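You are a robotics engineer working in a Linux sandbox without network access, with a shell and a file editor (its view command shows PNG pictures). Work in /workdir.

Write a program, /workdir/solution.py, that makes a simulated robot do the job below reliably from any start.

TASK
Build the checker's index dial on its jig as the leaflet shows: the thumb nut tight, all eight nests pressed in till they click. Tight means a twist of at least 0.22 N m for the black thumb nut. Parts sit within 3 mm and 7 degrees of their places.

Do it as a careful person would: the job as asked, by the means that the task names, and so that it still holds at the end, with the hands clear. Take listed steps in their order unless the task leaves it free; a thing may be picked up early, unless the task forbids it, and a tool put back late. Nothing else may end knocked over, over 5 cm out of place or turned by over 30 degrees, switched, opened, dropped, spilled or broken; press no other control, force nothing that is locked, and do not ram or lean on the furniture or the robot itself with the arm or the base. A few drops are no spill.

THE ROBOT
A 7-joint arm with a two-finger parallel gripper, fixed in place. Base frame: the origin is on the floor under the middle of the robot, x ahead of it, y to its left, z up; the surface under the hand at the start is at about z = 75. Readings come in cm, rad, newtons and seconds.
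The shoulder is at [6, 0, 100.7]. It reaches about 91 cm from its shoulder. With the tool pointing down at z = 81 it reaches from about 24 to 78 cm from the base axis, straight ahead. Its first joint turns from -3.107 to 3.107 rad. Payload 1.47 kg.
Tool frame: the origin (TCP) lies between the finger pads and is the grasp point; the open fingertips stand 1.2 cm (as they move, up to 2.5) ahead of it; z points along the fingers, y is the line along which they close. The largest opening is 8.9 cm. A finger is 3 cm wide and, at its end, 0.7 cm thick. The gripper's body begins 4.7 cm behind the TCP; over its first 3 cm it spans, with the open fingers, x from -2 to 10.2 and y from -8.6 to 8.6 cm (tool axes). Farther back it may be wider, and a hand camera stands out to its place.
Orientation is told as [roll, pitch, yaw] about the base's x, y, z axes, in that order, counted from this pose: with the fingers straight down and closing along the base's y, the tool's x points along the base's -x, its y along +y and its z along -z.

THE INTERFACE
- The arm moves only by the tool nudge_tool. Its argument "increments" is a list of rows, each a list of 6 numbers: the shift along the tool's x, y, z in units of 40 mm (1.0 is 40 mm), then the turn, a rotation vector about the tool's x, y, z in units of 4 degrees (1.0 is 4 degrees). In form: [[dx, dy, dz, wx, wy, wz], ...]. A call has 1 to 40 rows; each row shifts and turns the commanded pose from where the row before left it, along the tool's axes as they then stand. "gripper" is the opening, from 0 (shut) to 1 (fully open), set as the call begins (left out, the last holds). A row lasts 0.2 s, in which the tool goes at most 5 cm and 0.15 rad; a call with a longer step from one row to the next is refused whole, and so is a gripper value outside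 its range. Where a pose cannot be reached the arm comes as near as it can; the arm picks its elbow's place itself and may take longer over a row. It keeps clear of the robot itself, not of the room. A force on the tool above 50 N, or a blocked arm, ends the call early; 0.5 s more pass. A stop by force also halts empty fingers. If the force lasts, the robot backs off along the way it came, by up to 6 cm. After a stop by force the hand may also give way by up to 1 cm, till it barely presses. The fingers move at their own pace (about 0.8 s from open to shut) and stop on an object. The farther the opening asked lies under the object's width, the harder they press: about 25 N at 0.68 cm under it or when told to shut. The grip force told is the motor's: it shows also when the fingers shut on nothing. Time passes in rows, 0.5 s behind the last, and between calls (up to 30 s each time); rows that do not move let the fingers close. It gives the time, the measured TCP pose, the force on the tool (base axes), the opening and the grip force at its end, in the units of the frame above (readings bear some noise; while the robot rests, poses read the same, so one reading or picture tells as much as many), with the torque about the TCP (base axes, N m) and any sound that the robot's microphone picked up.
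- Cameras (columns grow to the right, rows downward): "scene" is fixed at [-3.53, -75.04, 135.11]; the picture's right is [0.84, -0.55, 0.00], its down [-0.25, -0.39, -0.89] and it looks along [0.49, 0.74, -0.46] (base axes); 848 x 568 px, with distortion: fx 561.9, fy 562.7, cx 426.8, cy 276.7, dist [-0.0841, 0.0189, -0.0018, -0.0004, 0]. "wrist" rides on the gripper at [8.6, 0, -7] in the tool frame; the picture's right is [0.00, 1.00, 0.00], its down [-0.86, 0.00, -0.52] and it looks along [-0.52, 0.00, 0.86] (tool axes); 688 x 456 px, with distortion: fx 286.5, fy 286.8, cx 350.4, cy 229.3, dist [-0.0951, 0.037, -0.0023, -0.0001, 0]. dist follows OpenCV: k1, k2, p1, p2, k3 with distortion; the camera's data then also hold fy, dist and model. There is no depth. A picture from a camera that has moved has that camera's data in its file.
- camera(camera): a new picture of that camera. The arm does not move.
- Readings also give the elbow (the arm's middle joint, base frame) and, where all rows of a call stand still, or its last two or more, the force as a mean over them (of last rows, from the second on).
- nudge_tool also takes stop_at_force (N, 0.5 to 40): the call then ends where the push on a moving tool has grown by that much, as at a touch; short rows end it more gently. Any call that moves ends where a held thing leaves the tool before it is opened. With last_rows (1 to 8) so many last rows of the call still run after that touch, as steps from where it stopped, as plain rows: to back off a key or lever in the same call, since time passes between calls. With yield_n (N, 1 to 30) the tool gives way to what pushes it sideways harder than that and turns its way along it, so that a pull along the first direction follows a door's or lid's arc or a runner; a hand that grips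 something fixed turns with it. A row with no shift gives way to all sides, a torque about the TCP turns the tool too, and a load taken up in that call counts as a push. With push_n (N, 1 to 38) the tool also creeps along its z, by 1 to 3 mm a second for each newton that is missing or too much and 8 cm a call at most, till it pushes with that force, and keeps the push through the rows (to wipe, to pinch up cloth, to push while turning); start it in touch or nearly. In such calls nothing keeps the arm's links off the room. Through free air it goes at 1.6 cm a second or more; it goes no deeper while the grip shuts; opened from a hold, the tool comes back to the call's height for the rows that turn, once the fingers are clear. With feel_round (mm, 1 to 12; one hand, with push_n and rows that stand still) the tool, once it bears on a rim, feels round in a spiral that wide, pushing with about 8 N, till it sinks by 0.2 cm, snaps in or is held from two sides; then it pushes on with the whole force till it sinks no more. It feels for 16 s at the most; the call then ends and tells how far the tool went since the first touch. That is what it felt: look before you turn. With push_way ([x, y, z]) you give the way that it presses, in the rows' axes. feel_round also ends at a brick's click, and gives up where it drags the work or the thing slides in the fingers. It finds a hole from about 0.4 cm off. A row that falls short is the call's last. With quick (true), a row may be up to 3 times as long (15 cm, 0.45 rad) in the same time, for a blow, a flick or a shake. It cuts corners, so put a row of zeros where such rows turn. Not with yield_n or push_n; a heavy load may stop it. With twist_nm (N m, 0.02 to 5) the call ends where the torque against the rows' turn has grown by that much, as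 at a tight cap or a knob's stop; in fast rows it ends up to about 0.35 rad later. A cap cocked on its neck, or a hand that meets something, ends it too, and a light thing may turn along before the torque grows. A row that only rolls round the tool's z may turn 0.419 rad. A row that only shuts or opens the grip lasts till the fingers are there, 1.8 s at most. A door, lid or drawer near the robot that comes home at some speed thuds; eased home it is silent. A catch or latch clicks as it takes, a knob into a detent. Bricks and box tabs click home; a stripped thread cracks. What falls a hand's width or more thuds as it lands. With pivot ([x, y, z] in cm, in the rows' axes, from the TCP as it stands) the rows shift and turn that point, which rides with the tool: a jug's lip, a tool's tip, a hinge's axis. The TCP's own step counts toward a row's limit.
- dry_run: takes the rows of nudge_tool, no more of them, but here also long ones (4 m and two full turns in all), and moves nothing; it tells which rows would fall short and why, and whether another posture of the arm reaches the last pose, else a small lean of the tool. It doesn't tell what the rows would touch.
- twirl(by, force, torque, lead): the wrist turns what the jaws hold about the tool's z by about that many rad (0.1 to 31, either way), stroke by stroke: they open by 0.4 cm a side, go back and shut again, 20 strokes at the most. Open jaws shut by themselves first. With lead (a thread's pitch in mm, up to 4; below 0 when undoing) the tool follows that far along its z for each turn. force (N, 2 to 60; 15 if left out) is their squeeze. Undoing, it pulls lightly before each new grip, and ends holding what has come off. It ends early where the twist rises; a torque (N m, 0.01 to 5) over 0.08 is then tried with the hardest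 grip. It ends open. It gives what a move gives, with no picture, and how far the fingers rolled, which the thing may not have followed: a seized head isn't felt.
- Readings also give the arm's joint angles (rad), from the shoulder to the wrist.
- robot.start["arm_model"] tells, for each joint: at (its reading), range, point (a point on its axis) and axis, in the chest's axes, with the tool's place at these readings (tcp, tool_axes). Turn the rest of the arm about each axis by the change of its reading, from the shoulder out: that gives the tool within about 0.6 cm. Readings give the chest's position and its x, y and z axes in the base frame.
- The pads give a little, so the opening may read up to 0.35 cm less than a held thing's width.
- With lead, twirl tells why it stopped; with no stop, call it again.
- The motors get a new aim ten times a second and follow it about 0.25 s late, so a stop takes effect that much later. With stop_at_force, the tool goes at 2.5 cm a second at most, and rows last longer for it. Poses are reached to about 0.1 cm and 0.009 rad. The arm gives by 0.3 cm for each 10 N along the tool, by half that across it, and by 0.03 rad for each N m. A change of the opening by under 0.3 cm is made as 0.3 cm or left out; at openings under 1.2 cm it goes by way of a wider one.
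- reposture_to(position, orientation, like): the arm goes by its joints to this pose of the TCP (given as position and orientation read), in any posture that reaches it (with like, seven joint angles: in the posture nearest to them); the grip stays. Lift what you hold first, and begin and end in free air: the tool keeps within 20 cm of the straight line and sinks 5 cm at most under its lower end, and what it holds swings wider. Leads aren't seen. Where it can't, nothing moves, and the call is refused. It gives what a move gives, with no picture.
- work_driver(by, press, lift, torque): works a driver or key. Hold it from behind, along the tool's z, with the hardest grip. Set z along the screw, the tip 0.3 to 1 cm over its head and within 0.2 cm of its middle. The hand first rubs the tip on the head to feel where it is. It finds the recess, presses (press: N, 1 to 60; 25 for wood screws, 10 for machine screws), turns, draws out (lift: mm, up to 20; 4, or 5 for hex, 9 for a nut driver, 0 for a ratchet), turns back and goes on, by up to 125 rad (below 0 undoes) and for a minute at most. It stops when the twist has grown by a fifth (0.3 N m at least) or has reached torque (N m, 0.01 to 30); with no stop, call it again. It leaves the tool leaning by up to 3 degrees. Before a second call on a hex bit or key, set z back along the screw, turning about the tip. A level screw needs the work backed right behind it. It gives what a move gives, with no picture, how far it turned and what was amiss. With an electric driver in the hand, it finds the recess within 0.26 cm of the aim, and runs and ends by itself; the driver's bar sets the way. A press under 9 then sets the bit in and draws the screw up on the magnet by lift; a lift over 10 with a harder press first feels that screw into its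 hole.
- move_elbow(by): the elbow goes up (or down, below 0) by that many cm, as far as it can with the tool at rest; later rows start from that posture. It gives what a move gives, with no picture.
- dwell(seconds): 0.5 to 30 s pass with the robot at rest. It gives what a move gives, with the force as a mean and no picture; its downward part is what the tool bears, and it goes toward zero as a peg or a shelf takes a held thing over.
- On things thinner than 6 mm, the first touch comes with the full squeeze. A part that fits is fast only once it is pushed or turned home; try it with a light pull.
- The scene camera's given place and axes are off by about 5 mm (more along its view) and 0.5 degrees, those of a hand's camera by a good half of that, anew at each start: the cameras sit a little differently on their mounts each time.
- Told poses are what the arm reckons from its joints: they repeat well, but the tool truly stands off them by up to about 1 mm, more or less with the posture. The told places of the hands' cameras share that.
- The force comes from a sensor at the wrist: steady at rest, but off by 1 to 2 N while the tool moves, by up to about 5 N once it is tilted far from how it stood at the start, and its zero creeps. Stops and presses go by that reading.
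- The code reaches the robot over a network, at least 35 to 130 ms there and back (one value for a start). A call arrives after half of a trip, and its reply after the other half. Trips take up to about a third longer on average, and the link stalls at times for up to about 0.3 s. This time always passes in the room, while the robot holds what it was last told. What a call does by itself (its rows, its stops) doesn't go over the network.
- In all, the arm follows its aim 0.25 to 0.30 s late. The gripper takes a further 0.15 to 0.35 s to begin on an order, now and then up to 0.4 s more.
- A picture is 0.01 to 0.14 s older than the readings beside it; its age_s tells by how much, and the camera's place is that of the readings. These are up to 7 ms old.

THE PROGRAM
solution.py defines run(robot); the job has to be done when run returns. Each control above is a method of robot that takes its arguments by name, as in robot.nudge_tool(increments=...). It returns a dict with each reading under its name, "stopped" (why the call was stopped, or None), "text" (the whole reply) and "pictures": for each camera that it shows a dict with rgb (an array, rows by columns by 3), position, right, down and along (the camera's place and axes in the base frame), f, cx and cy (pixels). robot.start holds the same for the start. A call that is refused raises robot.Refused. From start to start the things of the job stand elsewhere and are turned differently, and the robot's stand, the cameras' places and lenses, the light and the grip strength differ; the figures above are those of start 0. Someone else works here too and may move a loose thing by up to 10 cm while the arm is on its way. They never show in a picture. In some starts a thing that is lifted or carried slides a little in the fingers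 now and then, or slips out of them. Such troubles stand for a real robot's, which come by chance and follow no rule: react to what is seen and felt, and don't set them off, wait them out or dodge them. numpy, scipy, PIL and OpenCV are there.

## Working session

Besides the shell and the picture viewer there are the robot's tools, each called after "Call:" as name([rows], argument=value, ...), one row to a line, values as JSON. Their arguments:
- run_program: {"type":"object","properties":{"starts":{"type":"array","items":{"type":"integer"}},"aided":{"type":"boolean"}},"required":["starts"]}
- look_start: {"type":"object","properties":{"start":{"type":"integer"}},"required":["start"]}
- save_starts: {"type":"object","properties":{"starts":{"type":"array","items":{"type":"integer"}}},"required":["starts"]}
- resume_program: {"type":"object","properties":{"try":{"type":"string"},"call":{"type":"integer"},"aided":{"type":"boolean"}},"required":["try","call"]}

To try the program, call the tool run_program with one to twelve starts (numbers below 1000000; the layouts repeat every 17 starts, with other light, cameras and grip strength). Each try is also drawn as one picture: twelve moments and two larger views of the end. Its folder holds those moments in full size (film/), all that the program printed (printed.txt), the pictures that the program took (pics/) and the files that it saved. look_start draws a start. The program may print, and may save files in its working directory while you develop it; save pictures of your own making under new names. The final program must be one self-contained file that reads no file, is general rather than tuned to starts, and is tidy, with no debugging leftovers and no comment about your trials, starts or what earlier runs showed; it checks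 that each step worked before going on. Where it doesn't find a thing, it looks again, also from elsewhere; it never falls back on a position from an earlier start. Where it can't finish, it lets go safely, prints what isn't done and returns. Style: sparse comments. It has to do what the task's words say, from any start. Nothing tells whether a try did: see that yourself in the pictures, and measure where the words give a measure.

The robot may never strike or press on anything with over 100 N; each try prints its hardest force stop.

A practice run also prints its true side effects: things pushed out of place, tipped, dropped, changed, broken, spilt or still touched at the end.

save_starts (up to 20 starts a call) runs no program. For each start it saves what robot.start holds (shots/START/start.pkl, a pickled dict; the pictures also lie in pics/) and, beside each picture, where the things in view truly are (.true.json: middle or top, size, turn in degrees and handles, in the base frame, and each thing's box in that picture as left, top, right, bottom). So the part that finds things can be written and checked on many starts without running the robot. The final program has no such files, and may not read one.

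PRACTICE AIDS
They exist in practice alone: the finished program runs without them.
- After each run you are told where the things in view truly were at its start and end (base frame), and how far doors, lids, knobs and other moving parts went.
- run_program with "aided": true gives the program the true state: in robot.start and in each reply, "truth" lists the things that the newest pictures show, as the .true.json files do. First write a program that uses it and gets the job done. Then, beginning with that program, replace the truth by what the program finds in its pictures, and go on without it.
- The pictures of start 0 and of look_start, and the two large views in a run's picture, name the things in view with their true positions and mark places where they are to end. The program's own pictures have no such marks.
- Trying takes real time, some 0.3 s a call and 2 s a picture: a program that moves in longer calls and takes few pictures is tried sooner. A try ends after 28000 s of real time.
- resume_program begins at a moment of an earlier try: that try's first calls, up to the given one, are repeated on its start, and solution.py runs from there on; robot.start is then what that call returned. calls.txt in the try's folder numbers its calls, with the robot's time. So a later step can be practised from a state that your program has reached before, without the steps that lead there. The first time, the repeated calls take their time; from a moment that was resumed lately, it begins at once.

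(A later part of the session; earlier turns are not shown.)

```bash
cd /workdir && cat dev/src/c_vision.py dev/src/d_arm.py
```

```text
# ---------------------------------------------------------------- vision

class View:
    """A picture of the wrist camera, with the hand's pose when it was taken."""

    def __init__(self, picture, tool, opening):
        self.rgb = cv2.GaussianBlur(picture['rgb'].astype(np.float32), (0, 0), 0.7)
        self.focal = np.array([picture['f'], picture['fy']])
        self.centre = np.array([picture['cx'], picture['cy']])
        self.dist = picture['dist']
        self.told = pose(*picture['position'])
        axes = np.array([picture['right'], picture['down'], picture['along']], float).T
        self.told[:3, :3] = Rotation.from_matrix(axes).as_matrix()
        self.T = self.told
        self.tool = tool
        self.screens = [s.grown(0.06).at(tool) for s in hand_solids(round(opening, 1))]

    def mount(self, error, offset=(0, 0, 0)):
        self.T = pose(*offset) @ nudged(self.told, error, self.told)

    def moved(self, tool):
        """The view that the camera would have from another pose of the hand."""
        other, change = copy(self), tool @ inv(self.tool)
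        other.tool, other.T, other.screens = tool, change @ self.T, [s.at(change) for s in self.screens]
        return other

    def project(self, points):
        q = (points - self.T[:3, 3]) @ self.T[:3, :3]
        x, y = np.moveaxis(q[..., :2] / np.maximum(q[..., 2:], 0.5), -1, 0)
        k1, k2, p1, p2, k3 = self.dist
        r2 = x * x + y * y
        gain = 1 + r2 * (k1 + r2 * (k2 + r2 * k3))
        bent = [x * gain + 2 * p1 * x * y + p2 * (r2 + 2 * x * x), y * gain + p1 * (r2 + 2 * y * y) + 2 * p2 * x * y]
        return np.stack(bent, -1) * self.focal + self.centre

    def sees(self, points, screens=()):
        eye, pixels = self.T[:3, 3], self.project(points)
        shown = ((pixels > 5) & (pixels < np.array(self.rgb.shape[1::-1]) - 6)).all(-1)
        shown &= (points - eye) @ self.T[:3, 2] > 0.5 * norm(points - eye, axis=-1)
        for solid in [*self.screens, *screens]:
            shown[shown] = ~solid.hides(eye, points[shown])
        return shown

    def sample(self, pixels):
        return cv2.remap(self.rgb, pixels.astype(np.float32), None, cv2.INTER_CUBIC)

    def edges(self, outline, T, reach, screens=()):
        """Looks across each visible point of the outline for the strongest edge within reach pixels."""
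        points, out = apply(T, outline[:, :3]), outline[:, 3:6] @ T[:3, :3].T
        sight = self.T[:3, 3] - points
        facing = (sight * out).sum(1) > 0.3 * norm(sight, axis=1)
        shown = np.flatnonzero(self.sees(points, screens) & (facing | (outline[:, 6] == 0)))
        if not len(shown):
            return shown, np.zeros((0, 2)), np.zeros((0, 2)), np.zeros(0, bool)
        points, pixels = points[shown], self.project(points[shown])
        along = self.project(points + 0.01 * np.cross(T[:3, 2], out[shown])) - pixels
        across = along[:, ::-1] * [1, -1] / (norm(along, axis=1, keepdims=True) + 1e-12)
        steps = np.arange(-reach - 1, reach + 1.01, 0.25)
        profile = self.sample(pixels[:, None] + across[:, None] * steps[:, None])
        slope, steps = norm(profile[:, 4:] - profile[:, :-4], axis=2), steps[3:-3]
        before, here, after = slope[:, :-2], slope[:, 1:-1], slope[:, 2:]
        peaks = np.where((here >= before) & (here > after), here, 0)
        best = np.arange(len(shown)), np.argmax(np.sqrt(peaks) * np.exp(-0.5 * (steps / reach) ** 2), axis=1)
        bend = np.minimum(before[best] - 2 * here[best] + after[best], -1e-6)
        shift = steps[best[1]] + 0.25 * np.clip(0.5 * (before[best] - after[best]) / bend, -1, 1)
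        floor = np.maximum(4.0, 0.04 * profile.mean((1, 2)))
        return shown, pixels + across * shift[:, None], across, peaks[best] > floor


def misfit(views, found, outline, T):
    return [((v.project(apply(T, outline[shown, :3])) - at) * across).sum(1)[good]
            for v, (shown, at, across, good) in zip(views, found)]


def fit(views, kind, guess, spread, reaches=(5, 3, 2), screens=(), frame=None, start=np.zeros(6)):
    """Fits the outline to the edges. Gives the pose and the share of its visible points that lie on an edge.

    spread tells how far the pose may be expected to stray from the guess, along and about the frame's axes."""
    frame = pose(*guess[:3, 3]) if frame is None else frame
    spread = np.array(spread, float)
    free = np.eye(6)[:, spread > 0] * spread[spread > 0]
    x = start[spread > 0] / spread[spread > 0]
    for reach in reaches:
        found = [v.edges(kind.outline, nudged(guess, free @ x, frame), reach, screens) for v in views]

        def residuals(x):
            return np.concatenate(misfit(views, found, kind.outline, nudged(guess, free @ x, frame)) + [0.5 * x])
        x = least_squares(residuals, x, loss='cauchy', f_scale=max(0.5, reach / 4), max_nfev=12).x
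    T = nudged(guess, free @ x, frame)
    visible = sum(len(f[0]) for f in found)
    close = sum((np.abs(r) < 1).sum() for r in misfit(views, found, kind.outline, T))
    return T, close / max(visible, 0.3 * len(kind.outline))


def calibrate(views, jig):
    """Finds the camera's mounting error together with the jig's pose, from views of it from several sides."""
    views = [v for v in views if v.sees(apply(jig, JIG.outline[:, :3])).mean() > 0.5]
    spread = np.array([0.5, 0.5, 0.8, 0.008, 0.008, 0.008, 1, 1, 0.1])
    # The told camera places are tied to the told TCP by a lever and a small constant offset.
    lever = np.vstack([np.c_[v.told[:3, :3], np.eye(3)[:, :2]] for v in views])
    apart = np.concatenate([v.tool[:3, 3] - v.told[:3, 3] for v in views])
    offset = np.r_[np.linalg.lstsq(lever, apart, rcond=None)[0][3:], 0]

    def settle(x):
        for v in views:
            v.mount(x[:6] * spread[:6], offset)
        return pose(*x[6:8], 0) @ jig @ pose(yaw=x[8] * spread[8])
    x = np.zeros(9)
    for reach in (14, 10, 7, 4, 3, 2, 2):
        T = settle(x)
        found = [v.edges(JIG.outline, T, reach) for v in views]
        x = least_squares(lambda x: np.concatenate(misfit(views, found, JIG.outline, settle(x)) + [0.5 * x]),
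                          x, loss='cauchy', f_scale=max(0.4, reach / 4), max_nfev=15).x
    T = settle(x)
    shares = [(np.abs(r) < 1).sum() / max(len(f[0]), 1) for r, f in zip(misfit(views, found, JIG.outline, T), found)]
    return (x[:6] * spread[:6], offset), T, np.median(shares)


def plane_grid(frame, area, z, cell):
    x, y = np.meshgrid(np.arange(area[0], area[1], cell), np.arange(area[2], area[3], cell))
    return apply(frame, np.stack([x, y, np.full_like(x, z)], -1))


def search(views, kind, frame, area, screens=(), yaws=None, count=4, cell=0.2):
    """Matches the kind's outline all over an area of the frame's plane. Gives the best (score, pose) pairs."""
    grid = plane_grid(frame, area, kind.level, cell)
    slopes, weights = np.zeros(grid.shape[:2] + (2,), np.float32), np.full(grid.shape[:2], 1e-9, np.float32)
    for v in views:
        flat = cv2.GaussianBlur(v.sample(v.project(grid)) @ np.float32(kind.channel), (0, 0), 0.8)
        slope = np.dstack([cv2.Sobel(flat, -1, 1, 0), cv2.Sobel(flat, -1, 0, 1)]) / 8
        weight = v.sees(grid, screens) * (30 / norm(grid - v.T[:3, 3], axis=-1)) ** 4
        slopes += slope / (norm(slope, axis=2, keepdims=True) + 3) * weight[..., None]
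        weights += weight
    slopes /= weights[..., None]
    outline = kind.outline[(np.abs(kind.outline[:, 2] - kind.level) < 1) & (kind.outline[:, 6] == 0)]
    half = int(norm(outline[:, :2], axis=1).max() / cell) + 1
    if yaws is None:
        yaws = np.arange(0, max(kind.period, 1e-3), min(rad(10), 2.5 / half))
    best, best_yaw = np.zeros_like(weights), np.zeros_like(weights)
    for yaw in yaws:
        turn = pose(yaw=yaw)[:2, :2]
        column, row = (np.round(outline[:, :2] @ turn.T / cell).astype(int) + half).T
        kernel = np.zeros((2 * half + 1, 2 * half + 1, 2), np.float32)
        np.add.at(kernel, (row, column), -outline[:, 3:5] @ turn.T / len(outline))
        score = sum(cv2.filter2D(slopes[..., k], -1, kernel[..., k], borderType=cv2.BORDER_CONSTANT) for k in (0, 1))
        best_yaw[score > best] = yaw
        best = np.maximum(best, score)
    hits = []
    for _ in range(count):
        _, score, _, (column, row) = cv2.minMaxLoc(best)
        hits.append((score, pose(*grid[row, column, :2], frame[2, 3], yaw_of(frame) + best_yaw[row, column])))
        cv2.circle(best, (column, row), int(1.8 / cell), 0, -1)
    return hits


def face_colour(views, kind, T, screens=()):
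    rim = kind.outline[(np.abs(kind.outline[:, 2] - kind.level) < 0.1) & (kind.outline[:, 6] == 0)]
    points = apply(T, rim[:, :3] - 0.25 * rim[:, 3:6])
    samples = [v.sample(v.project(points)[None])[0][v.sees(points, screens)] for v in views]
    return np.median(np.vstack(samples + [np.zeros((1, 3))]), axis=0)


def dial_by_its_dowel_holes(views, T):
    """The nest holes repeat every 45 degrees; the dark dowel holes tell those turns apart."""
    turns = [T @ pose(yaw=yaw) for yaw in rad([0, 45, 90, 135])]
    holes = np.array([apply(turn, [(-DOWEL_CIRCLE, 0, 2.1), (DOWEL_CIRCLE, 0, 2.1)]) for turn in turns])
    light = sum(v.sample(v.project(holes)).sum((1, 2)) for v in views if v.sees(holes).all())
    return turns[np.argmin(light)]


def pose_in_hand(view, kind, believed):
    """The held part's pose and the fit's share. It may have slid along the fingers or turned between them."""
    pads = pose(*apply(believed, np.mean(kind.band) * UP)) @ pose(*-view.tool[:3, 3]) @ view.tool
    yaw = 0.01 * bool(kind.period)
    best = fit([view], kind, believed, (0.04, 0.06, 0.005, 0, 0.003, yaw), (6, 4, 3, 2), frame=pads)
    if best[1] > 0.7 and distance(best[0], believed) < 0.2:
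        return best
    merit = best[1] - 0.5 * distance(best[0], believed)
    for z, pitch in product((0, -0.4, 0.4, 0.8, 1.2), (0, -0.2, 0.2)):
        T, share = fit([view], kind, believed, (0.02, 0.05, 0.5, 0.005, 0.05, yaw), (7, 4, 3, 2), frame=pads,
                       start=np.array([0, 0, z, 0, pitch, 0]))
        change = inv(pads) @ T @ inv(believed) @ pads
        doubt = 0.5 * abs(change[0, 3]) + 0.05 * abs(change[2, 3]) + 0.3 * tilt_of(change)
        if share - doubt > merit:
            best, merit = (T, share), share - doubt
    return best


def has_colour(rgb, colour):
    red, green, blue = rgb
    return {'red': red > 1.3 * green, 'warm': red > 1.25 * blue and red > 0.9 * green, 'pale': red < 1.4 * blue,
            'dark': red < 1.4 * blue, 'blue': blue > 1.15 * green}[colour]


# ---------------------------------------------------------------- the arm

# A state of the hand is [x, y, z, yaw, lean, roll], with the yaw unwrapped as the wrist joint allows.

def tool_pose(states):
    states = np.asarray(states, float)
    T = np.zeros(states.shape[:-1] + (4, 4))
    T[..., :3, :3] = Rotation.from_euler('ZYX', states[..., 3:]).as_matrix() @ FINGERS_DOWN
    T[..., :3, 3], T[..., 3, 3] = states[..., :3], 1
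    return T


def azimuth(points):
    return np.arctan2(points[..., 1] - SHOULDER[1], points[..., 0] - SHOULDER[0])


def state_of(T):
    yaw, lean, roll = Rotation.from_matrix(T[:3, :3] @ FINGERS_DOWN).as_euler('ZYX')
    side = azimuth(T[:3, 3])
    return np.r_[T[:3, 3], side + (yaw - side) % (2 * np.pi), lean, roll]


def above(state, height):
    return state + [0, 0, height, 0, 0, 0]


def effort(a, b):
    return np.hypot(norm((a - b)[..., :3], axis=-1) / 20, norm((a - b)[..., 3:], axis=-1) / 0.7)


class Arm:
    """Keeps the measured state of the hand, and its aim, from which the robot counts each step."""

    def __init__(self, robot):
        self.robot = robot
        self.model = robot.start['arm_model']
        self.mounting = np.zeros(6), np.zeros(3)
        self.sounds = ''
        self.note(robot.start)
        self.aim = self.state.copy()
        self.view = View(robot.start['pictures']['wrist'], self.tool, self.gap)

    def note(self, reply):
        position, (roll, lean, yaw) = np.array(reply['position']), reply['orientation']
        wrist = azimuth(position) + np.pi - reply['joint angles'][6]
        self.state = np.r_[position, wrist + wrap(yaw - wrist), lean, roll]
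        self.tool = tool_pose(self.state)
        self.gap = reply['finger_gap']
        self.sounds += str(reply.get('heard') or '')
        self.reply = reply

    def call(self, control, **arguments):
        self.note(getattr(self.robot, control)(**arguments))

    def picture(self):
        self.view = View(self.robot.camera(camera='wrist')['pictures']['wrist'], self.tool, self.gap)
        self.view.mount(*self.mounting)
        return self.view

    def grip(self, opening):
        self.call('nudge_tool', increments=[[0] * 6], gripper=float(np.clip(opening / FULL_OPENING, 0, 1)))

    def move(self, goal, step=4.5, **options):
        """Goes straight to the goal. False if it was stopped or fell short."""
        way = goal - self.aim
        count = int(max(norm(way[:3]) / step, norm(way[3:]) / 0.14)) + 1
        states = np.linspace(self.aim, goal, count + 1)
        for first in range(0, count, 40):
            leg = states[first:first + 41]
            T = tool_pose(leg)
            steps = inv(T[:-1]) @ T[1:]
            rows = np.c_[steps[:, :3, 3] / 4, Rotation.from_matrix(steps[:, :3, :3]).as_rotvec() / rad(4)]
            self.call('nudge_tool', increments=rows.tolist(), **options)
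            short = self.state - leg[-1]
            if self.reply['stopped'] or norm(short[:3]) > 0.8 or norm(short[3:]) > 0.06:
                on_line = "row's line" in (self.reply['stopped'] or '')
                along = (self.state - leg[0])[:3] @ way[:3] / (way[:3] @ way[:3] + 1e-9)
                self.aim = leg[0] + along * way if on_line else self.state.copy()
                return False
            self.aim = leg[-1] + 0.4 * short
        return True

    def press(self, push, **options):
        down = (-UP @ self.tool[:3, :3]).tolist()
        self.call('nudge_tool', increments=[[0] * 6] * (3 if options else 15), push_n=push, push_way=down, **options)
        self.aim = self.state.copy()

    def screw(self, angle, push):
        self.call('nudge_tool', increments=[[0, 0, 0, 0, 0, 2]] * round(angle / rad(8)), push_n=push)
        self.aim = self.state.copy()

    def twirl(self, angle):
        self.call('twirl', by=angle, force=15, torque=NUT_TORQUE, lead=np.sign(angle) * THREAD_LEAD)
        self.aim = self.state.copy()

    def glide(self, goal, step=4.5):
        """A long move in stages, between which the drifting elbow is brought back."""
        self.straighten()
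        for state in np.linspace(self.aim, goal, int(effort(self.aim, goal)) + 2)[1:]:
            if not self.move(state, step):
                return False
            self.straighten()
        return True

    def straighten(self):
        """Brings the elbow into the arm's upright plane, in steps so small that the tool hardly stirs."""
        for _ in range(5):
            joints = np.array(self.reply['joint angles'])
            if abs(joints[2]) < 0.2:
                return
            third, marks = joints[2] - np.clip(joints[2], -0.35, 0.35), self.tool_marks(joints)
            like = least_squares(lambda q: np.r_[self.tool_marks(q) - marks, 20 * (q[2] - third)], joints).x
            try:
                self.call('reposture_to', position=self.aim[:3].tolist(), like=like.tolist(),
                          orientation=wrap(self.aim[:2:-1]).tolist())
            except self.robot.Refused:
                return

    def tool_marks(self, joints):
        """Where three points that ride with the tool are at these joint angles."""
        model = self.model
        marks = model['tcp'] + 15 * np.array(model['tool_axes'])
        for point, axis, turn in list(zip(model['point'], model['axis'], joints - model['at']))[::-1]:
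            marks = Rotation.from_rotvec(turn * np.array(axis)).apply(marks - point) + point
        return marks.ravel()
```

```bash
cd /workdir && cat dev/src/e_planning.py dev/src/f_station.py
```

```text
# ---------------------------------------------------------------- planning

FAR, MARGIN, HOVER, PLAY = 4.0, 1.5, 7.0, 1.2


def unit(vectors):
    return vectors / norm(vectors, axis=-1, keepdims=True)


def dot(a, b):
    return (a * b).sum(-1, keepdims=True)


def arm_shape(T):
    """The elbow, the wrist, and the directions of the forearm and of the link on from the wrist, for tool poses."""
    along = T[..., :3, 2]
    flange = T[..., :3, 3] - 24.7 * along
    forearm = (flange - SHOULDER) * [1, 1, 0]
    for _ in range(3):
        link = unit(forearm - along * dot(forearm, along))
        wrist = flange - 7.6 * link
        stretch, out = norm(wrist - SHOULDER, axis=-1, keepdims=True), unit(wrist - SHOULDER)
        up = unit(UP - out * out[..., 2:])
        ahead = np.clip((stretch ** 2 + 29.8 ** 2 - 35.1 ** 2) / (2 * stretch), -29.8, 29.8)
        rise = np.sqrt(29.8 ** 2 - ahead ** 2)
        slope = np.arctan2(rise, stretch - ahead) + 0.222
        elbow, forearm = SHOULDER + ahead * out + rise * up, np.cos(slope) * out - np.sin(slope) * up
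    return elbow, wrist, forearm, link


def reachable(states):
    T = tool_pose(states)
    _, wrist, forearm, link = arm_shape(T)
    stretch = norm(wrist - SHOULDER, axis=-1)
    bent = dot(forearm, T[..., :3, 2])[..., 0] < np.cos(rad(20))
    unwound = dot(link, T[..., :3, 0])[..., 0] > np.cos(rad(167))
    return (stretch > 12.5) & (stretch < 62.8) & bent & unwound & (np.abs(states[..., 3] - azimuth(wrist) - np.pi) < 3)


def gaps(states, points, solids):
    """The gap from each solid to the forearm and to points that ride with the tool, in each state."""
    T = tool_pose(states)
    cloud = points @ T[:, :3, :3].transpose(0, 2, 1) + T[:, None, :3, 3]
    forearm = np.linspace(*arm_shape(T)[:2], 8, axis=1)
    low, high = cloud.min(1), cloud.max(1)
    out = np.full((len(states), len(solids)), FAR)
    for k, solid in enumerate(solids):
        centre, extent = solid.T[:3, 3], np.abs(solid.T[:3, :3]) @ solid.half + FAR
        near = ((low < centre + extent) & (high > centre - extent)).all(1)
        if near.any():
            out[near, k] = solid.gap(cloud[near][:, (cloud[near, :, 2] < centre[2] + extent[2]).any(0)]).min(1)
        if solid is not COLUMN and centre[2] + extent[2] > forearm[..., 2].min() - 9.5:
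            out[:, k] = np.minimum(out[:, k], solid.gap(forearm).min(1) - 9.5)
    return np.minimum(out, FAR)


def waypoints(end, other):
    """Places that may lead from one end of a way towards the other: up, sideways and in towards the robot."""
    turns = [end[3] - azimuth(end), other[3] - azimuth(other)]
    radius = norm((end[:3] - SHOULDER)[:2])
    nodes = [above(end, lift) for lift in (5, 12)]
    nodes += [end + [9 * np.cos(a), 9 * np.sin(a), 2, 0, 0, 0] for a in azimuth(end) + rad([90, 135, 180, 225, 270])]
    for side, r, z, turn in product((azimuth(end), (azimuth(end) + azimuth(other)) / 2),
                                    (radius, (radius + 32) / 2, 32), (19, 33), turns):
        nodes.append([SHOULDER[0] + r * np.cos(side), r * np.sin(side), BENCH + z, side + turn, 0, 0])
    return nodes


def route(start, goal, trail, points, solids):
    """The cheapest chain of straight moves from start to goal that keeps clear of the solids, or None."""
    def room(states):
        return gaps(states, points, solids).min(1)

    def free(i, j):
        states = np.linspace(nodes[i], nodes[j], int(14 * effort(nodes[i], nodes[j])) + 2)
        margin = min(rooms[i] - 0.2, rooms[j] - 0.2, MARGIN)
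        return reachable(states[1:-1]).all() and room(states[::4]).min() > margin and room(states).min() > margin

    nodes = np.array(waypoints(start, goal) + waypoints(goal, start) + list(trail))
    nodes = np.vstack([start, goal, nodes[reachable(nodes) & (room(nodes) > MARGIN + 0.5)]])
    rooms = room(nodes)
    cost, known = effort(nodes[:, None], nodes[None]) + 0.6, set()
    for _ in range(600):
        total, before = dijkstra(cost, indices=0, return_predecessors=True)
        if np.isinf(total[1]):
            return None
        chain = [1]
        while chain[0]:
            chain.insert(0, before[chain[0]])
        for i, j in zip(chain, chain[1:]):
            if (i, j) not in known and not free(i, j):
                cost[i, j] = cost[j, i] = np.inf
                break
            known.add((i, j))
        else:
            return nodes[chain[1:]]


def grasp_pose(kind, lean, offset):
    """The tool's pose on a part, with the fingertips as low as they may be, and how far they overlap it."""
    height = kind.band[0] + 1.5 * abs(np.sin(lean)) + offset * np.sin(lean)
    T = tool_pose([0, 0, height, 0, lean, 0]) @ pose(-offset, 0, -fingertip(kind.width))
    return T, kind.band[1] - height


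def awkwardness(tools, opening, solids):
    """A cost for standing at each tool pose: high near solids and the wrist's limit, endless if impossible."""
    states = np.array([state_of(T) for T in tools])
    cost, possible = np.full(len(states), np.inf), reachable(states) & reachable(above(states, HOVER))
    if possible.any():
        gap = gaps(states[possible], hand_points(opening, 0.8), solids)
        turn = np.abs(states[possible, 3] - azimuth(states[possible]) - np.pi)
        cost[possible] = np.where(gap.min(1) > 0.1, 6 * np.exp(-gap / 0.4).sum(1) + 0.3 * (turn / np.pi) ** 6, np.inf)
    return cost, states


def choose_grasp(thing, place, solids, leans):
    """The best way to take the thing and set it at the place: (cost, tool state on it, its pose at the place)."""
    kind = thing.kind
    yaws = np.arange(0, 2 * np.pi, np.pi / 2 if kind is GATE else rad(15))
    turned = np.array([pose(yaw=yaw) for yaw in yaws])
    pairs = np.abs(wrap(yaws[:, None] - yaws, kind.period or 1e-6)) < 1e-3
    best = np.inf, None, None
    for lean, offset in product(leans, kind.offsets):
        grasp, overlap = grasp_pose(kind, lean, offset)
        base = 14 * abs(lean) + abs(offset)
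        if overlap < 0.35 or base > best[0]:
            continue
        taking, from_states = awkwardness(thing.T @ turned @ grasp, kind.width + PLAY, solids + thing.solids())
        if np.isinf(taking).all():
            continue
        setting, to_states = awkwardness(raised(place, kind.drop) @ turned @ grasp, kind.width + PLAY, solids)
        cost = base + taking[:, None] + setting + 0.1 * np.abs(from_states[:, None, 3] - to_states[:, 3])
        i, j = np.unravel_index(np.argmin(np.where(pairs, cost, np.inf)), cost.shape)
        if pairs[i, j] and cost[i, j] < best[0]:
            best = cost[i, j], from_states[i], place @ pose(yaw=yaws[j] - yaws[i])
    return best


# ---------------------------------------------------------------- the station

BENCH_AREA = (-47, 51, -22, 30)


class Station:
    """Knows what stands where on the bench, and moves the hand clear of it."""

    def __init__(self, arm):
        self.arm = arm
        self.random = np.random.default_rng(0)
        self.jig = None
        self.fixed, self.loose = [], []
        self.held = None            # its pose is counted from the tool
        self.trail = deque(maxlen=6)

    def solids(self, but=None):
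        things = [thing for thing in self.fixed + self.loose if thing is not but]
        return [COLUMN, CHECKER.at(self.jig)] + [solid for thing in things for solid in thing.solids()]

    def screens(self):
        return [s for thing in self.fixed for s in thing.solids() if s.T[2, 3] + s.half[2] > BENCH + 9]

    def holding(self):
        return self.held is not None and self.arm.gap > self.held.kind.width - 0.5

    def riding_points(self):
        load = [solid.skin(1.5) for solid in self.held.solids()] if self.held else []
        return np.vstack([hand_points(round(self.arm.gap, 1), 1.5), *load])

    def way_to(self, goal, margin=0.0):
        solids = [solid if solid is COLUMN else solid.grown(margin) for solid in self.solids()]
        solids.append(box(-100, 100, -100, 100, 0, BENCH + 3))
        return route(self.arm.aim, goal, self.trail, self.riding_points(), solids)

    def follow(self, way):
        if way is None:
            raise Trouble('there is no clear way for the hand')
        for state in way:
            self.trail.append(self.arm.aim)
            if not self.arm.glide(state, 3.5 if self.held else 4.5):
                if self.held and not self.holding():
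                    raise Trouble('the part slipped out of the fingers')
                back = self.trail[-1] - self.arm.aim
                self.arm.move(self.arm.aim + back / max(4 * effort(back, 0), 1), 2)
                raise Trouble('the hand was held up on its way')

    def travel(self, goal):
        self.follow(self.way_to(goal))

    def look(self, target, reach, worth, margin=0.0):
        """Takes a picture of the target from the place whose view is worth the most, if there is one."""
        lens = apply(inv(self.arm.view.tool), self.arm.view.T[:3, 3])
        states = []
        for turn, lean, ahead, aside in product(rad(np.arange(20, 341, 40)), rad([0, -15, 15, 30]),
                                                (0.2, 0.5), (0, -0.5, 0.5)):
            state = np.r_[0, 0, 0, azimuth(target) + turn, lean, 0]
            ray = np.array([-ahead, aside, 1])
            state[:3] = target - apply(tool_pose(state), lens + reach * ray / norm(ray))
            states.append(state)
        states = np.array(states)
        room = gaps(states, self.riding_points(), self.solids()).min(1)
        states = states[reachable(states) & (states[:, 2] > BENCH + 9) & (room > MARGIN + 0.5 + margin)]
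        scores = np.array([worth(self.arm.view.moved(tool_pose(state))) for state in states])
        states, scores = states[scores > 0], scores[scores > 0]
        scores = scores / scores.max(initial=1e-9) - 0.04 * effort(states, self.arm.aim) - 0.2 * np.abs(states[:, 4])
        for state in states[np.argsort(-scores)[:9:3]]:
            way = self.way_to(state, margin)
            if way is not None:
                self.follow(way)
                return self.arm.picture()
        return None

    def sweep(self, radius, height):
        """Pictures from an arc close to the robot, where nothing on the bench is in the way."""
        arm, views = self.arm, []
        sides = rad([-50, -10, 30, 70])[::1 if azimuth(arm.state) < rad(10) else -1]
        turn = rad(25 if arm.state[3] - azimuth(arm.state) < np.pi else 335)
        for side in (azimuth(arm.state), *sides):
            x, y = SHOULDER[:2] + radius * np.array([np.cos(side), np.sin(side)])
            arm.glide(np.r_[x, y, BENCH + height, side + turn, 0, 0])
            if side in sides:
                views.append(arm.picture())
        return views

    def find_jig(self):
        """Finds the jig and what stands by it, and calibrates the camera on it. Gives the pictures taken."""
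        views = []
        for radius, height in ((30, 35), (33, 43), (27, 29)):
            views += self.sweep(radius, height)
            score, self.jig = search(views, JIG, pose(z=BENCH), (10, 80, -60, 70), cell=0.35, count=1)[0]
            if score < 0.5:
                continue
            self.find_furniture(views)
            close = self.circle_jig()
            for group in (close, close + views):
                self.arm.mounting, self.jig, share = calibrate(group, self.jig)
            for view in close + views:
                view.mount(*self.arm.mounting)
            if share > 0.6:
                self.find_furniture(views + close)
                return views + close
        raise GiveUp('the jig was not found')

    def circle_jig(self):
        middle, outline = apply(self.jig, [4.5, 0, 1.2]), apply(self.jig, JIG.outline[:, :3])
        stations = [(20, 30), (100, 22), (180, 24), (260, 22), (340, 24)]
        views = []
        for turn, reach in stations[::1 if self.arm.state[3] - azimuth(self.arm.state) < np.pi else -1]:
            def worth(view):
                return view.sees(outline).mean() * np.exp(-abs(state_of(view.tool)[3] - azimuth(middle) - rad(turn)))
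            views.append(self.look(middle, reach, worth, margin=1.5))
        return [view for view in views if view]

    def find_furniture(self, views):
        _, leaflet = search(views, LEAFLET, self.jig, (-45, 20, 0, 26), yaws=rad(np.arange(-8, 8.1)), count=1)[0]
        _, mast = search(views, MAST, self.jig, (12, 45, 5, 28), yaws=[0], count=1)[0]
        self.fixed[:3] = Thing(JIG, self.jig), Thing(LEAFLET, leaflet), Thing(MAST, mast)

    def survey(self, wanted, views=()):
        """Looks over the whole bench, from other places each time, and lists the loose things."""
        self.arm.grip(FULL_OPENING)
        views, screens = list(views), self.screens()
        unseen = plane_grid(self.jig, (-44, 47, -17, 25), 1.0, 3.0).reshape(-1, 3)
        unseen = unseen[np.min([s.gap(unseen) for thing in self.fixed for s in thing.solids()], axis=0) > 1.5]
        unseen = unseen[norm(unseen - SHOULDER, axis=1) < 90]

        def shown(view):
            sight = view.T[:3, 3] - unseen
            return view.sees(unseen, screens) & (norm(sight, axis=1) < np.minimum(46, sight[:, 2] / 0.78))
        for view in views:
            unseen = unseen[~shown(view)]
        while len(unseen):
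            near = norm(unseen[:, None] - unseen, axis=2) < 16
            near = near[np.argmax(near.sum(1) * np.exp(-norm(unseen - self.arm.state[:3], axis=1) / 60))]
            view = self.look(unseen[near].mean(0), self.random.uniform(30, 38), lambda v: shown(v).sum() - 2)
            views += [view] if view else []
            unseen = unseen[~(shown(view) if view and shown(view).any() else near)]
        self.loose = []
        for kind, count in wanted.items():
            self.loose += self.identify(views, kind, count)
        return views

    def identify(self, views, kind, count):
        if kind is DOWEL:
            blocks = [thing for thing in self.loose if thing.kind is BLOCK]
            return [Thing(DOWEL, block.T @ pose(x, 0, 0.5)) for block in blocks for x in (-2.2, 2.2)]
        known = [solid for thing in self.fixed + self.loose for solid in thing.solids()]
        frame, found = raised(self.jig, 0.3 if kind is NEST else 0), []
        for score, T in search(views, kind, frame, BENCH_AREA, [s.grown(0.3) for s in known], count=count + 3):
            floors = [thing.solids()[0] for thing in self.loose if thing.kind is TRAY]
            T[2, 3] = BENCH + 0.3 * any(floor.gap(T[:3, 3]) < 0.1 for floor in floors)
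            T, share = fit(views, kind, T, (0.5, 0.5, 0, 0, 0, 0.1 * bool(kind.period)), (3, 2), known)
            if score > 0.3 and share > 0.5 and has_colour(face_colour(views, kind, T, known), kind.colour):
                found.append((score * share, dial_by_its_dowel_holes(views, T) if kind is DIAL else T))
        return [Thing(kind, T) for _, T in sorted(found, key=lambda hit: -hit[0])[:count]]
```

```bash
cd /workdir && cat dev/src/g_job.py; cat dev/hook.py; cat dev/drop_all.py; cat dev/lg.py; cat dev/build.sh dev/tr.sh
```

```text
# ---------------------------------------------------------------- the job

@dataclass
class Step:
    title: str
    kind: Kind
    place: np.ndarray           # in the jig's frame
    entry: float                # how far over its place the part may first touch


STEPS = [Step('thrust ring on the spindle', THRUST_RING, pose(z=2.0), 7.5),
         Step('hub on the key', HUB, pose(z=3.0), 6.5),
         *[Step(f'dowel {n} in the hub', DOWEL, pose(x, 0, 3.0), 2.4)
           for n, x in ((1, -DOWEL_CIRCLE), (2, DOWEL_CIRCLE))],
         Step('dial on the dowels', DIAL, pose(z=5.4), 4.1),
         Step('clamp ring on the dial', CLAMP_RING, pose(z=7.6), 1.9),
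         Step('thumb nut tight', NUT, pose(z=8.6), 0.9),
         *[Step(f'nest {n} clicked in', NEST, pose(*NEST_PLACES[k], 5.4), 0.8) for n, k in enumerate(range(8), 1)],
         Step('gate on the post', GATE, pose(POST, 0, 7.8), 2.2)]
LEANS = rad([0, -8, 8, -16, 16, -24, 24, 32, 40])
CARRY = BENCH + 13


class Job(Station):
    def __init__(self, robot):
        super().__init__(Arm(robot))
        self.left = list(STEPS)
        self.origin = None          # where the held thing came from

    def run(self):
        views = self.find_jig()
        while self.left:
            step = self.left[0]
            for attempt in range(6):
                try:
                    if attempt:
                        self.put_back()
                    if attempt or views:
                        self.survey(self.wanted(), views)
                    views = []
                    self.mount(step)
                    break
                except Trouble as trouble:
                    print(f'{step.title}: {trouble}')
            else:
                raise GiveUp(f'{step.title} failed again and again')
            self.left.pop(0)

    def wanted(self):
        kinds = [step.kind for step in self.left] + [TRAY, BLOCK]
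        order = TRAY, DIAL, HUB, THRUST_RING, GATE, BLOCK, DOWEL, NEST, CLAMP_RING, NUT
        return {kind: kinds.count(kind) for kind in order if kind in kinds}

    def place_of(self, step):
        if step.kind is NEST:
            dial = next(thing.T for thing in self.fixed if thing.kind is DIAL)
            return self.jig @ pose(yaw=wrap(yaw_of(inv(self.jig) @ dial), np.pi)) @ step.place
        return self.jig @ step.place

    def mount(self, step):
        things = [thing for thing in self.loose if thing.kind is step.kind]
        for thing in sorted(things, key=lambda thing: distance(thing.T, self.jig)):
            place = self.take(thing, self.place_of(step))
            if self.held:
                break
        else:
            raise Trouble('the part is not in sight')
        self.arm.sounds = ''
        if step.kind is NUT:
            self.screw_on(place)
        else:
            self.insert(place, step.entry)
        self.release()
        self.confirm(step.kind, place)

    # -- taking

    def take(self, thing, place):
        """Picks the thing up in a grip that suits the place. Gives the pose that it is to have there."""
        leans = {NUT: LEANS[:1], DOWEL: LEANS}.get(thing.kind, LEANS[:7])
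        cost, state, target = choose_grasp(thing, place, self.solids(but=thing), leans)
        if np.isinf(cost):
            self.bring_closer(thing, place)
            cost, state, target = choose_grasp(thing, place, self.solids(but=thing), leans)
        if np.isinf(cost):
            raise Trouble('there is no room for the hand')
        self.pick(thing, state)
        return target

    def bring_closer(self, thing, place):
        """Moves a thing that is too far off or awkwardly turned to a free spot on the bench."""
        solids = self.solids(but=thing)
        spots = plane_grid(self.jig, (-38, 42, -15, 7), 0, 2.0).reshape(-1, 3)
        room = np.min([solid.gap(spots + 0.5 * UP) for solid in solids], axis=0) - norm(thing.kind.outline[:, :2], axis=1).max()
        stretch = norm((spots - SHOULDER)[:, :2], axis=1)
        scores = np.minimum(room, 4) - 0.02 * norm(spots - thing.T[:3, 3], axis=1) - 0.5 * np.maximum(np.abs(stretch - 45) - 15, 0)
        for k, yaw in product(np.argsort(-scores)[:40:4], rad([0, 90, 180, 270])):
            cost, state, spot = choose_grasp(thing, pose(*spots[k], yaw_of(self.jig) + yaw), solids, LEANS)
            if room[k] > 1 and cost < np.inf and choose_grasp(Thing(thing.kind, spot), place, solids, [0])[0] < np.inf:
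                self.pick(thing, state)
                self.set_down(spot)
                thing.T = self.loose.pop().T
                self.loose.append(thing)
                return

    def pick(self, thing, state):
        arm, kind = self.arm, thing.kind
        grasp = inv(thing.T) @ tool_pose(state)
        arm.grip(kind.width + PLAY)
        self.travel(above(state, HOVER))
        self.sight(thing)
        state = state_of(thing.T @ grasp)
        if not (arm.move(above(state, 4.5)) and arm.move(state, 0.3, stop_at_force=5)):
            raise Trouble('the fingers met something')
        arm.grip(kind.width - 0.8)
        if kind is DOWEL and arm.gap < 0.3:
            self.release()
            return self.loose.remove(thing)
        T, share = fit([arm.picture()], kind, thing.T, (0.1, 0.1, 0, 0, 0, 0.05 * bool(kind.period)), (6, 3, 2))
        if kind is DOWEL:
            T = thing.T
        elif abs(arm.gap - kind.width) > 0.4 or share < 0.4:
            raise Trouble('the fingers did not close on the part')
        self.loose.remove(thing)
        self.held, self.origin = Thing(kind, inv(arm.tool) @ T), T
        self.held.T[1, 3] = 0
        if not (arm.move(above(arm.aim, 2.5), 0.5) and arm.move(above(state, HOVER), 2)):
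            raise Trouble('the part could not be lifted')

    def sight(self, thing):
        """Takes a close picture of the thing and corrects its pose."""
        views, screens = [self.arm.picture()], self.screens()
        base = thing
        if thing.kind is DOWEL:
            base = next(other for other in self.loose if other.kind is BLOCK)
        kind, half = base.kind, norm(base.kind.outline[:, :2], axis=1).max() + 1.5
        yaws = rad([-6, 0, 6] if kind.period else [0])
        guesses = [base.T, search(views, kind, base.T, (-half, half, -half, half), screens, yaws, 1, 0.1)[0][1]]
        spread = 0.4, 0.4, 0, 0, 0, 0.08 * bool(kind.period)
        T, share = max((fit(views, kind, guess, spread, (6, 4, 3, 2), screens) for guess in guesses), key=lambda f: f[1])
        if share < 0.55 or kind is DIAL and abs(yaw_of(inv(T) @ dial_by_its_dowel_holes(views, T))) > 0.1:
            raise Trouble('the part is not where it was')
        thing.T, base.T = T @ inv(base.T) @ thing.T, T

    def check_grip(self):
        """Looks at the held thing and follows it if it has slid in the fingers."""
        arm = self.arm
        if not self.holding():
            raise Trouble('the part slipped out of the fingers')
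        T, share = pose_in_hand(arm.picture(), self.held.kind, arm.tool @ self.held.T)
        if share > 0.5:
            self.held.T = inv(arm.tool) @ T
            self.held.T[1, 3] = 0

    # -- setting

    def goal_for(self, place):
        return state_of(place @ inv(self.held.T))

    def hover(self, place):
        self.travel(above(self.goal_for(place), max(CARRY - place[2, 3], HOVER)))
        self.check_grip()
        return self.goal_for(place)

    def insert(self, place, entry):
        lowest = self.goal_for(place)[2] + self.held.kind.drop
        for _ in range(3):
            goal = self.hover(place)
            self.arm.move(above(goal, entry + 0.6), 2)
            if self.slide_home(goal, max(lowest - goal[2], 0) if self.held.kind.drop else 0):
                return
            self.draw_out()
        raise Trouble('the part does not go in')

    def lower(self, height):
        self.arm.move(np.r_[self.arm.aim[:2], height, self.arm.aim[3:]], 0.1, stop_at_force=6)

    def slide_home(self, goal, drop):
        """Lowers the held thing till it is that far over its seat, and feels for the way in wherever it catches."""
        arm = self.arm
        for _ in range(3):
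            start = arm.state[2]
            self.lower(goal[2] + (drop or -0.7))
            if self.holding() and arm.state[2] > goal[2] + drop + 0.2:
                arm.press(14, feel_round=4)
            off = arm.state - goal
            if not self.holding() or norm(off[:2]) > 0.6:
                return False
            if off[2] < drop + 0.2:
                return off[2] > -0.6
            if arm.state[2] > start - 0.3:
                return False
        return False

    def touch(self, kind, place, entry):
        """Lowers the shut fingertips on the part's top. Gives how far over its seat they meet it."""
        arm = self.arm
        arm.grip(0)
        top = raised(place, kind.level + fingertip(0))
        tools = [top @ tool_pose([0, 0, 0, yaw, 0, 0]) @ pose(offset)
                 for yaw in rad(np.arange(0, 360, 15)) for offset in kind.offsets]
        cost, states = awkwardness(tools, 0, self.solids())
        goal = states[np.argmin(cost + 0.2 * effort(states, arm.aim))]
        self.travel(above(goal, HOVER))
        arm.move(above(goal, entry + 0.7), 2)
        self.lower(goal[2] - 0.8)
        return arm.state[2] - goal[2]

    def click_in(self, place):
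        """Presses on the nest till it clicks."""
        arm = self.arm
        if -0.3 < self.touch(NEST, place, 0.8) < 0.7:
            for push in (24, 35):
                if 'snap' not in arm.sounds:
                    arm.press(push)
        self.draw_out()
        arm.grip(FULL_OPENING)

    def draw_out(self):
        """Raises the hand straight up, clear of the spindle."""
        arm = self.arm
        lowest = apply(arm.tool, self.riding_points())[:, 2].min()
        if lowest < CARRY - 1:
            arm.move(above(arm.aim, 3), 0.5)
            arm.move(above(arm.aim, max(CARRY - lowest - 3, 0)), 1.5)

    def start_thread(self, place):
        """Sets the nut on the thread and turns it without letting go, till it withstands a light pull."""
        arm = self.arm
        for aside in ((0, 0), (0.2, 0), (-0.2, 0), (0, 0.2), (0, -0.2)):
            turn = azimuth(place[:3, 3]) + rad(300) - self.goal_for(place)[3]
            goal = self.hover(place @ pose(yaw=turn))
            goal[:2] += arm.tool[:2, :2] @ aside
            arm.move(above(goal, 1.6), 2)
            arm.move(above(goal, 0.3), 0.06, stop_at_force=4)
            arm.screw(rad(200), 5)
            arm.move(above(arm.aim, 0.15), 0.1)
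            low = arm.state[2]
            arm.move(above(arm.aim, 0.6), 0.05, stop_at_force=5)
            if self.holding() and arm.state[2] < low + 0.2:
                return
            self.draw_out()
        raise Trouble('the nut does not take the thread')

    def screw_on(self, place):
        arm = self.arm
        self.start_thread(place)
        self.held = None
        start, tight = arm.state[2], 0
        for _ in range(8):
            arm.twirl(12)
            tight += 'torque asked' in (arm.reply['stopped'] or '')
            if tight == 2 or arm.gap < 1:
                break
        if tight < 2 or arm.state[2] > start - 0.4:
            raise Trouble('the nut does not come tight')

    def release(self):
        if self.held:
            self.arm.grip(self.held.kind.width + PLAY)
        self.held = None
        self.arm.move(above(self.arm.aim, 3), 1)
        self.arm.move(above(self.arm.aim, 5))

    def set_down(self, spot):
        kind = self.held.kind
        goal = self.hover(spot)
        self.arm.move(above(goal, 2.5), 2)
        self.arm.move(above(goal, -0.4), 0.12, stop_at_force=4)
        self.loose.append(Thing(kind, pose(*(self.arm.tool @ self.held.T)[:2, 3], spot[2, 3], yaw_of(spot))))
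        self.release()

    def put_back(self):
        """Frees the hand: what it holds goes back to where it came from."""
        if self.holding():
            self.draw_out()
            self.set_down(self.origin)
        else:
            self.held = None
            self.arm.grip(min(self.arm.gap + PLAY, FULL_OPENING))
            self.draw_out()

    def confirm(self, kind, place):
        """Checks that the part sits at its place: a dowel by touch, the others in a picture."""
        if kind is NEST and 'snap' not in self.arm.sounds:
            self.click_in(place)
            if 'snap' not in self.arm.sounds:
                raise Trouble('the nest did not click')
        if kind is DOWEL:
            there = abs(self.touch(DOWEL, place, 2.4)) < 0.35
            self.draw_out()
        else:
            there = self.seen_at(kind, place)
        if not there:
            raise Trouble('the part is not at its place')
        self.fixed.append(Thing(kind, place))
        if kind in (NUT, NEST):
            self.follow_dial(self.arm.view)

    def seen_at(self, kind, place):
        points = apply(place, kind.outline[kind.outline[:, 6] == 0, :3])
        screens = [s.grown(-0.05) for thing in self.fixed for s in thing.solids()]
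        view = self.arm.picture()
        for again in range(3):
            if again or view.sees(points, screens).mean() < 0.6:
                eye = view.T[:3, 3]
                view = self.look(points.mean(0), 20, lambda v: v.sees(points, screens).mean()
                                 * min(norm(v.T[:3, 3] - eye) / 15, 1) ** bool(again)) or view
            spread = 0.03, 0.03, 0.3, 0, 0, 0.03 * bool(kind.period)
            T, share = fit([view], kind, place, spread, (5, 3, 2), screens)
            if share > 0.55:
                return True
        return False

    def follow_dial(self, view):
        """The dial has some play on its dowels: its empty holes tell how it is turned now."""
        dial = next(thing for thing in self.fixed if thing.kind is DIAL)
        points = apply(dial.T, DIAL.outline[:, :3])
        bare = np.min([s.gap(points) for t in self.fixed if t.kind in (NEST, CLAMP_RING) for s in t.solids()], 0) > 0.2
        T, share = fit([view], replace(DIAL, outline=DIAL.outline[bare]), dial.T, (0.05, 0.05, 0, 0, 0, 0.02),
                       (6, 3, 2), self.screens())
        if share > 0.6:
            dial.T = T


def run(robot):
    job = Job(robot)
    try:
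        job.run()
    except (GiveUp, Trouble, robot.Refused) as reason:
        print(f'Stopping: {reason}')
        try:
            job.put_back()
        except (Trouble, robot.Refused):
            print('The part could not be put back.')
        print('Not done: ' + '; '.join(step.title for step in job.left))
    else:
        print('The index dial is built.')




# ---- dev hook
import pickle as _pk, time as _time, sys as _sys
np.set_printoptions(precision=2, suppress=True, linewidth=190)
JOINTS, LOG, FITS, OUT = [], [], [], open('trace.txt', 'w', buffering=1)
def tr(*a): print(*a, file=OUT)
_vinit = View.__init__
def _vi(self, picture, tool, opening):
    _vinit(self, picture, tool, opening); self.n = len(LOG); LOG.append((dict(picture), tool.copy(), opening))
View.__init__ = _vi
def _save(job):
    small = [({k: (cv2.imencode('.png', v)[1] if k == 'rgb' else v) for k, v in p.items()}, T, g) for p, T, g in LOG]
    _pk.dump(dict(views=small, mounting=job.arm.mounting, jig=job.jig, fixed=[(t.kind.name, t.T) for t in job.fixed], fits=FITS, joints=JOINTS, truth=TRUTH), open('log.pkl', 'wb'))
_fit = fit
def fit(views, kind, guess, spread, *a, **k):
    T, share = _fit(views, kind, guess, spread, *a, **k)
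    who = _sys._getframe(1).f_code.co_name
    if who == '<genexpr>': who = _sys._getframe(2).f_code.co_name
    FITS.append((who, [v.n for v in views], kind.name, guess, T, share))
    ax = np.eye(3)
    if who not in ('identify', 'pose_in_hand'): tr(f'   fit {who} #{views[-1].n} {kind.name} {share:.2f}', (T[:3, 3] - guess[:3, 3]) @ ax, np.degrees(Rotation.from_matrix(T[:3, :3] @ guess[:3, :3].T).as_rotvec() @ ax).round(1))
    return T, share
_note = Arm.note
def _n(self, reply):
    _note(self, reply)
    JOINTS.append((reply['t'], *reply['joint angles'], *self.state, *reply['ft_force'], self.gap))
    if reply.get('heard') or (reply['stopped'] and 'changed by as much' not in reply['stopped']): tr('   !', reply['t'], reply.get('heard'), (reply['stopped'] or '')[:60], reply.get('the tool went since the first touch', ''), reply.get('fingers rolled', ''), 'gap', self.gap)
Arm.note = _n
def _wrap(cls, name, before=None, after=None):
    f = getattr(cls, name)
    def g(self, *a, **k):
        if before: before(self, *a)
        r = f(self, *a, **k)
        if after: after(self, r, *a)
        return r
    setattr(cls, name, g)
def truth(job, *names):
    for t in job.arm.robot.camera(camera='scene').get('truth') or []:
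        if any(n in t['name'] for n in names): yield t
TRUTH = {}
def _pic(self):
    reply = self.robot.camera(camera='wrist')
    self.view = View(reply['pictures']['wrist'], self.tool, self.gap); self.view.mount(*self.mounting)
    TRUTH[self.view.n] = reply.get('truth')
    return self.view
Arm.picture = _pic
_pih = pose_in_hand
def pose_in_hand(view, kind, believed):
    T, share = _pih(view, kind, believed); ax = view.tool[:3, :3]
    FITS.append(('check_grip', [view.n], kind.name, believed, T, share))
    mid = apply(T, [0, 0, max(s.T[2, 3] + s.half[2] for s in kind.solids) / 2])
    tt = min(TRUTH.get(view.n) or [], key=lambda t: norm(t['centre'] - mid), default=None)
    tr(f'   hand #{view.n} {share:.2f}', ('SLID' if distance(T, believed) > 0.2 else 'kept') + f" {(T - believed)[:3, 3] @ ax} {np.degrees(Rotation.from_matrix(T[:3, :3] @ believed[:3, :3].T).as_rotvec() @ ax).round(1)}", '' if tt is None else f"err {(tt['centre'] - mid) @ ax} tilt {tt['tilt']}")
    return T, share
def _rel(job): return (inv(job.jig) @ job.arm.tool @ job.held.T)[:3, 3] if job.held else None
JOB = []
_wrap(Job, '__init__', after=lambda j, r, *a: JOB.append(j))
_wrap(Job, 'mount', before=lambda j, s: (tr(f'== {s.title} t={j.arm.reply["t"]}'), snap(j, f'{len(STEPS) - len(j.left)}_{j.arm.reply["t"]:.0f}')))
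_wrap(Job, 'pick', before=lambda j, t, s: tr('  pick', (inv(j.jig) @ t.T)[:3, 3], 'turn', np.degrees([s[3] - azimuth(s), s[4]]).round()), after=lambda j, r, *a: tr('  held', j.held and j.held.T[:3, 3], j.arm.gap))
_wrap(Arm, 'press', before=lambda a, p: tr('  caught', _rel(JOB[0])), after=lambda a, r, p: tr('  felt', p, _rel(JOB[0]) if JOB[0].held else round(a.state[2] - 84.9, 2), a.reply['ft_force']))
_wrap(Job, 'touch', after=lambda j, r, *a: tr(f'  touch {r:.2f}'))
_wrap(Arm, 'screw', before=lambda a, *k: tr('  screw', _rel(JOB[0])), after=lambda a, *k: tr('  screwed', _rel(JOB[0]), a.reply['ft_force']))
_wrap(Job, 'release', before=lambda j: tr('  release', _rel(j), j.arm.reply['ft_force']))
_wrap(Job, 'put_back', before=lambda j: tr('  PUT BACK', j.arm.reply['t'], _rel(j), j.arm.gap))
_wrap(Job, 'bring_closer', before=lambda j, *a: tr('  BRING CLOSER'))
_wrap(Station, 'find_jig', after=lambda j, r: tr('jig', j.jig[:2, 3], np.degrees(yaw_of(j.jig)).round(1), j.arm.mounting[0] * [1, 1, 1, 57, 57, 57], [(inv(j.jig) @ t.T)[:2, 3] for t in j.fixed[1:3]]))
_wrap(Station, 'survey', after=lambda j, r, *a: tr('survey', len(LOG), [(t.kind.name[:5], *map(float, t.T[:2, 3].round(1))) for t in j.loose]))
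_KINDS = {k.name: k for k in list(globals().values()) if isinstance(k, Kind)}
class _P(_pk.Pickler):
    def persistent_id(self, o):
        if isinstance(o, Kind): return ('kind', o.name)
        if isinstance(o, Step): return ('step', o.title)
        if type(o).__name__ == 'Robot': return ('robot',)
        if isinstance(o, np.ndarray) and o.ndim == 3 and o.size > 1e5: return ('img', o.shape)
def snap(job, tag):
    m = type(_sys)('solmod'); m.__dict__.update(globals()); _sys.modules[Job.__module__] = m
    with open(f'snap_{tag}.pkl', 'wb') as f: _P(f).dump(job)
def unsnap(robot, run, tag):
    class U(_pk.Unpickler):
        def persistent_load(self, p):
            return {'kind': lambda: _KINDS[p[1]], 'robot': lambda: robot, 'img': lambda: np.zeros(p[1], np.float32), 'step': lambda: next(s for s in STEPS if s.title == p[1])}[p[0]]()
        def find_class(self, mod, name): return globals()[name] if name in ('Thing', 'Job', 'Arm', 'View', 'Solid') else super().find_class(mod, name)
    job = U(open(__import__('glob').glob(f'/workdir/runs/{run}*/snap_{tag}*.pkl')[0], 'rb')).load(); JOB.append(job)
    job.arm.model = _pk.load(open('/workdir/shots/0/start.pkl', 'rb'))['arm_model']
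    return job
_print = print
def print(*a, **k):
    _print(*a, **k)
    if 'file' not in k: _print('PRINT', *a, file=OUT)
_run = run
def run(robot):
    try: _run(robot)
    finally: _save(JOB[0])
def look_round(job, target, reach, n=3):
    views = []
    for _ in range(n):
        def worth(v):
            sight = unit(v.T[:3, 3] - target)
            pts = target + 4 * np.array([[1, 0, 0], [-1, 0, 0], [0, 1, 0], [0, -1, 0], [0, 0, 0]])
            return v.sees(pts, job.screens()).mean() ** 2 * sight[2] * min([norm(sight - unit(o.T[:3, 3] - target)) for o in views] + [0.7])
        v = job.look(target, reach, worth)
        if v: views.append(v)
    return views
def run(robot):
    job = Job(robot); arm = job.arm
    try:
        job.survey(job.wanted(), job.find_jig())
        rng = np.random.default_rng(int(job.jig[0, 3] * 100))
        tray = [t for t in job.loose if t.kind is TRAY][0].T
        drops = [(THRUST_RING, job.jig @ pose(-3, -5.5), 0), (HUB, job.jig @ pose(-14, -3), 45), (CLAMP_RING, job.jig @ pose(6, 2), 20), (NUT, job.jig @ pose(-22, 3), 45),
                 (NEST, tray @ pose(0, 0), 45), (NEST, job.jig @ pose(16, -3), -25), (NEST, job.jig @ pose(-10, 5), 50), (NEST, job.jig @ pose(5, 7), 10),
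                 (DOWEL, job.jig @ pose(18, 3), 0), (DOWEL, job.jig @ pose(5, -3), 20), (GATE, job.jig @ pose(-30, -3), 45)]
        for kind, where, lean in drops:
            try:
                thing = [t for t in job.loose if t.kind is kind][0]
                job.take(thing, job.jig @ [s for s in STEPS if s.kind is kind][0].place)
                goal = np.r_[where[:2, 3], BENCH + rng.uniform(13, 16), azimuth(where[:3, 3]) + np.pi + rng.uniform(-1, 1), rad(lean), 0]
                job.travel(goal)
                arm.move(goal + np.r_[rng.normal(0, 1, 2), 0, 0, 0, 0], 1, gripper=min((kind.width + 2) / 8.9, 1)); job.held = None
            except (Trouble, IndexError) as e:
                print(kind.name, e); job.put_back()
        n = len(LOG); job.survey(job.wanted()); print('survey', n, len(LOG))
        for u, v in ((-22, 0), (-6, 0), (12, 0), (28, -8)):
            look_round(job, apply(job.jig, [u, v, 1]), 28)
        print('mid', len(LOG))
        T = {tuple(t['centre']): t for k in range(n, len(LOG)) for t in TRUTH[k] or []}
        for t in T.values():
            if t['tilt'] > 3 or t['foot_top_z'][0] > 75.6:
                m = len(LOG); look_round(job, np.array(t['centre']), 20); print(m, t['name'], t['centre'], t['tilt'], t['yaw'])
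    finally:
        _save(job)
import sys,glob,pickle,json,time; sys.path.insert(0,'/workdir/dev')
from sol import *
from mont import mont
np.set_printoptions(precision=3,suppress=True,linewidth=190)
def load(run):
    d=pickle.load(open(glob.glob(f'/workdir/runs/{run}*/log.pkl')[0],'rb')); V=[]
    for p,T,g in d['views']:
        if p['rgb'].ndim<3: p['rgb']=cv2.imdecode(p['rgb'],1)
        v=View(p,T,g); v.mount(*d['mounting']); v.raw=p['rgb']; v.gap=g; V.append(v)
    return d,V
def overlay(v,kind,T,half=None,zoom=4,reach=3,screens=(),size=None,gain=1):
    P=v.project(apply(T,kind.outline[:,:3])); c=(P.min(0)+P.max(0))/2
    half=half or (P.max(0)-P.min(0)).max()/2+12
    if size: zoom=size/2/half
    M=np.array([[zoom,0,zoom*(half-c[0])],[0,zoom,zoom*(half-c[1])]]); n=int(2*half*zoom)
    im=cv2.warpAffine(np.clip(255*(v.raw[...,::-1]/255.)**(1/gain),0,255).astype(np.uint8),M,(n,n),flags=cv2.INTER_CUBIC)
    shown,at,ac,good=v.edges(kind.outline,T,reach,screens)
    f=lambda p:tuple((16*(M@np.r_[p,1])).round().astype(int))
    for i,a,g in zip(shown,at,good):
        cv2.circle(im,f(P[i]),24,(0,255,0),-1,cv2.LINE_AA,4)
        if g: cv2.circle(im,f(a),20,(0,0,255),-1,cv2.LINE_AA,4)
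    return im
#!/bin/bash
cd /workdir; cat dev/src/*.py > dev/sol.py; cp dev/sol.py solution.py
[ "$1" = dev ] && cat dev/hook.py >> solution.py
python -m py_compile solution.py
#!/bin/bash
# short view of traces: only the unusual lines
for d in /workdir/runs/$1*; do echo "#### $(basename $d) $(tail -1 $d/calls.txt)"; awk '/^==/{h=$0;next} /SLID|PRINT|PUT BACK|BRING|hand #[0-9]+ 0\.[0-5]|confirm.* 0\.[0-5][0-9] \[|limit|left|blocked|thud|crack/{if(h)print h;h="";print substr($0,1,170)}' $d/trace.txt; grep -i -A8 traceback $d/printed.txt; done
```

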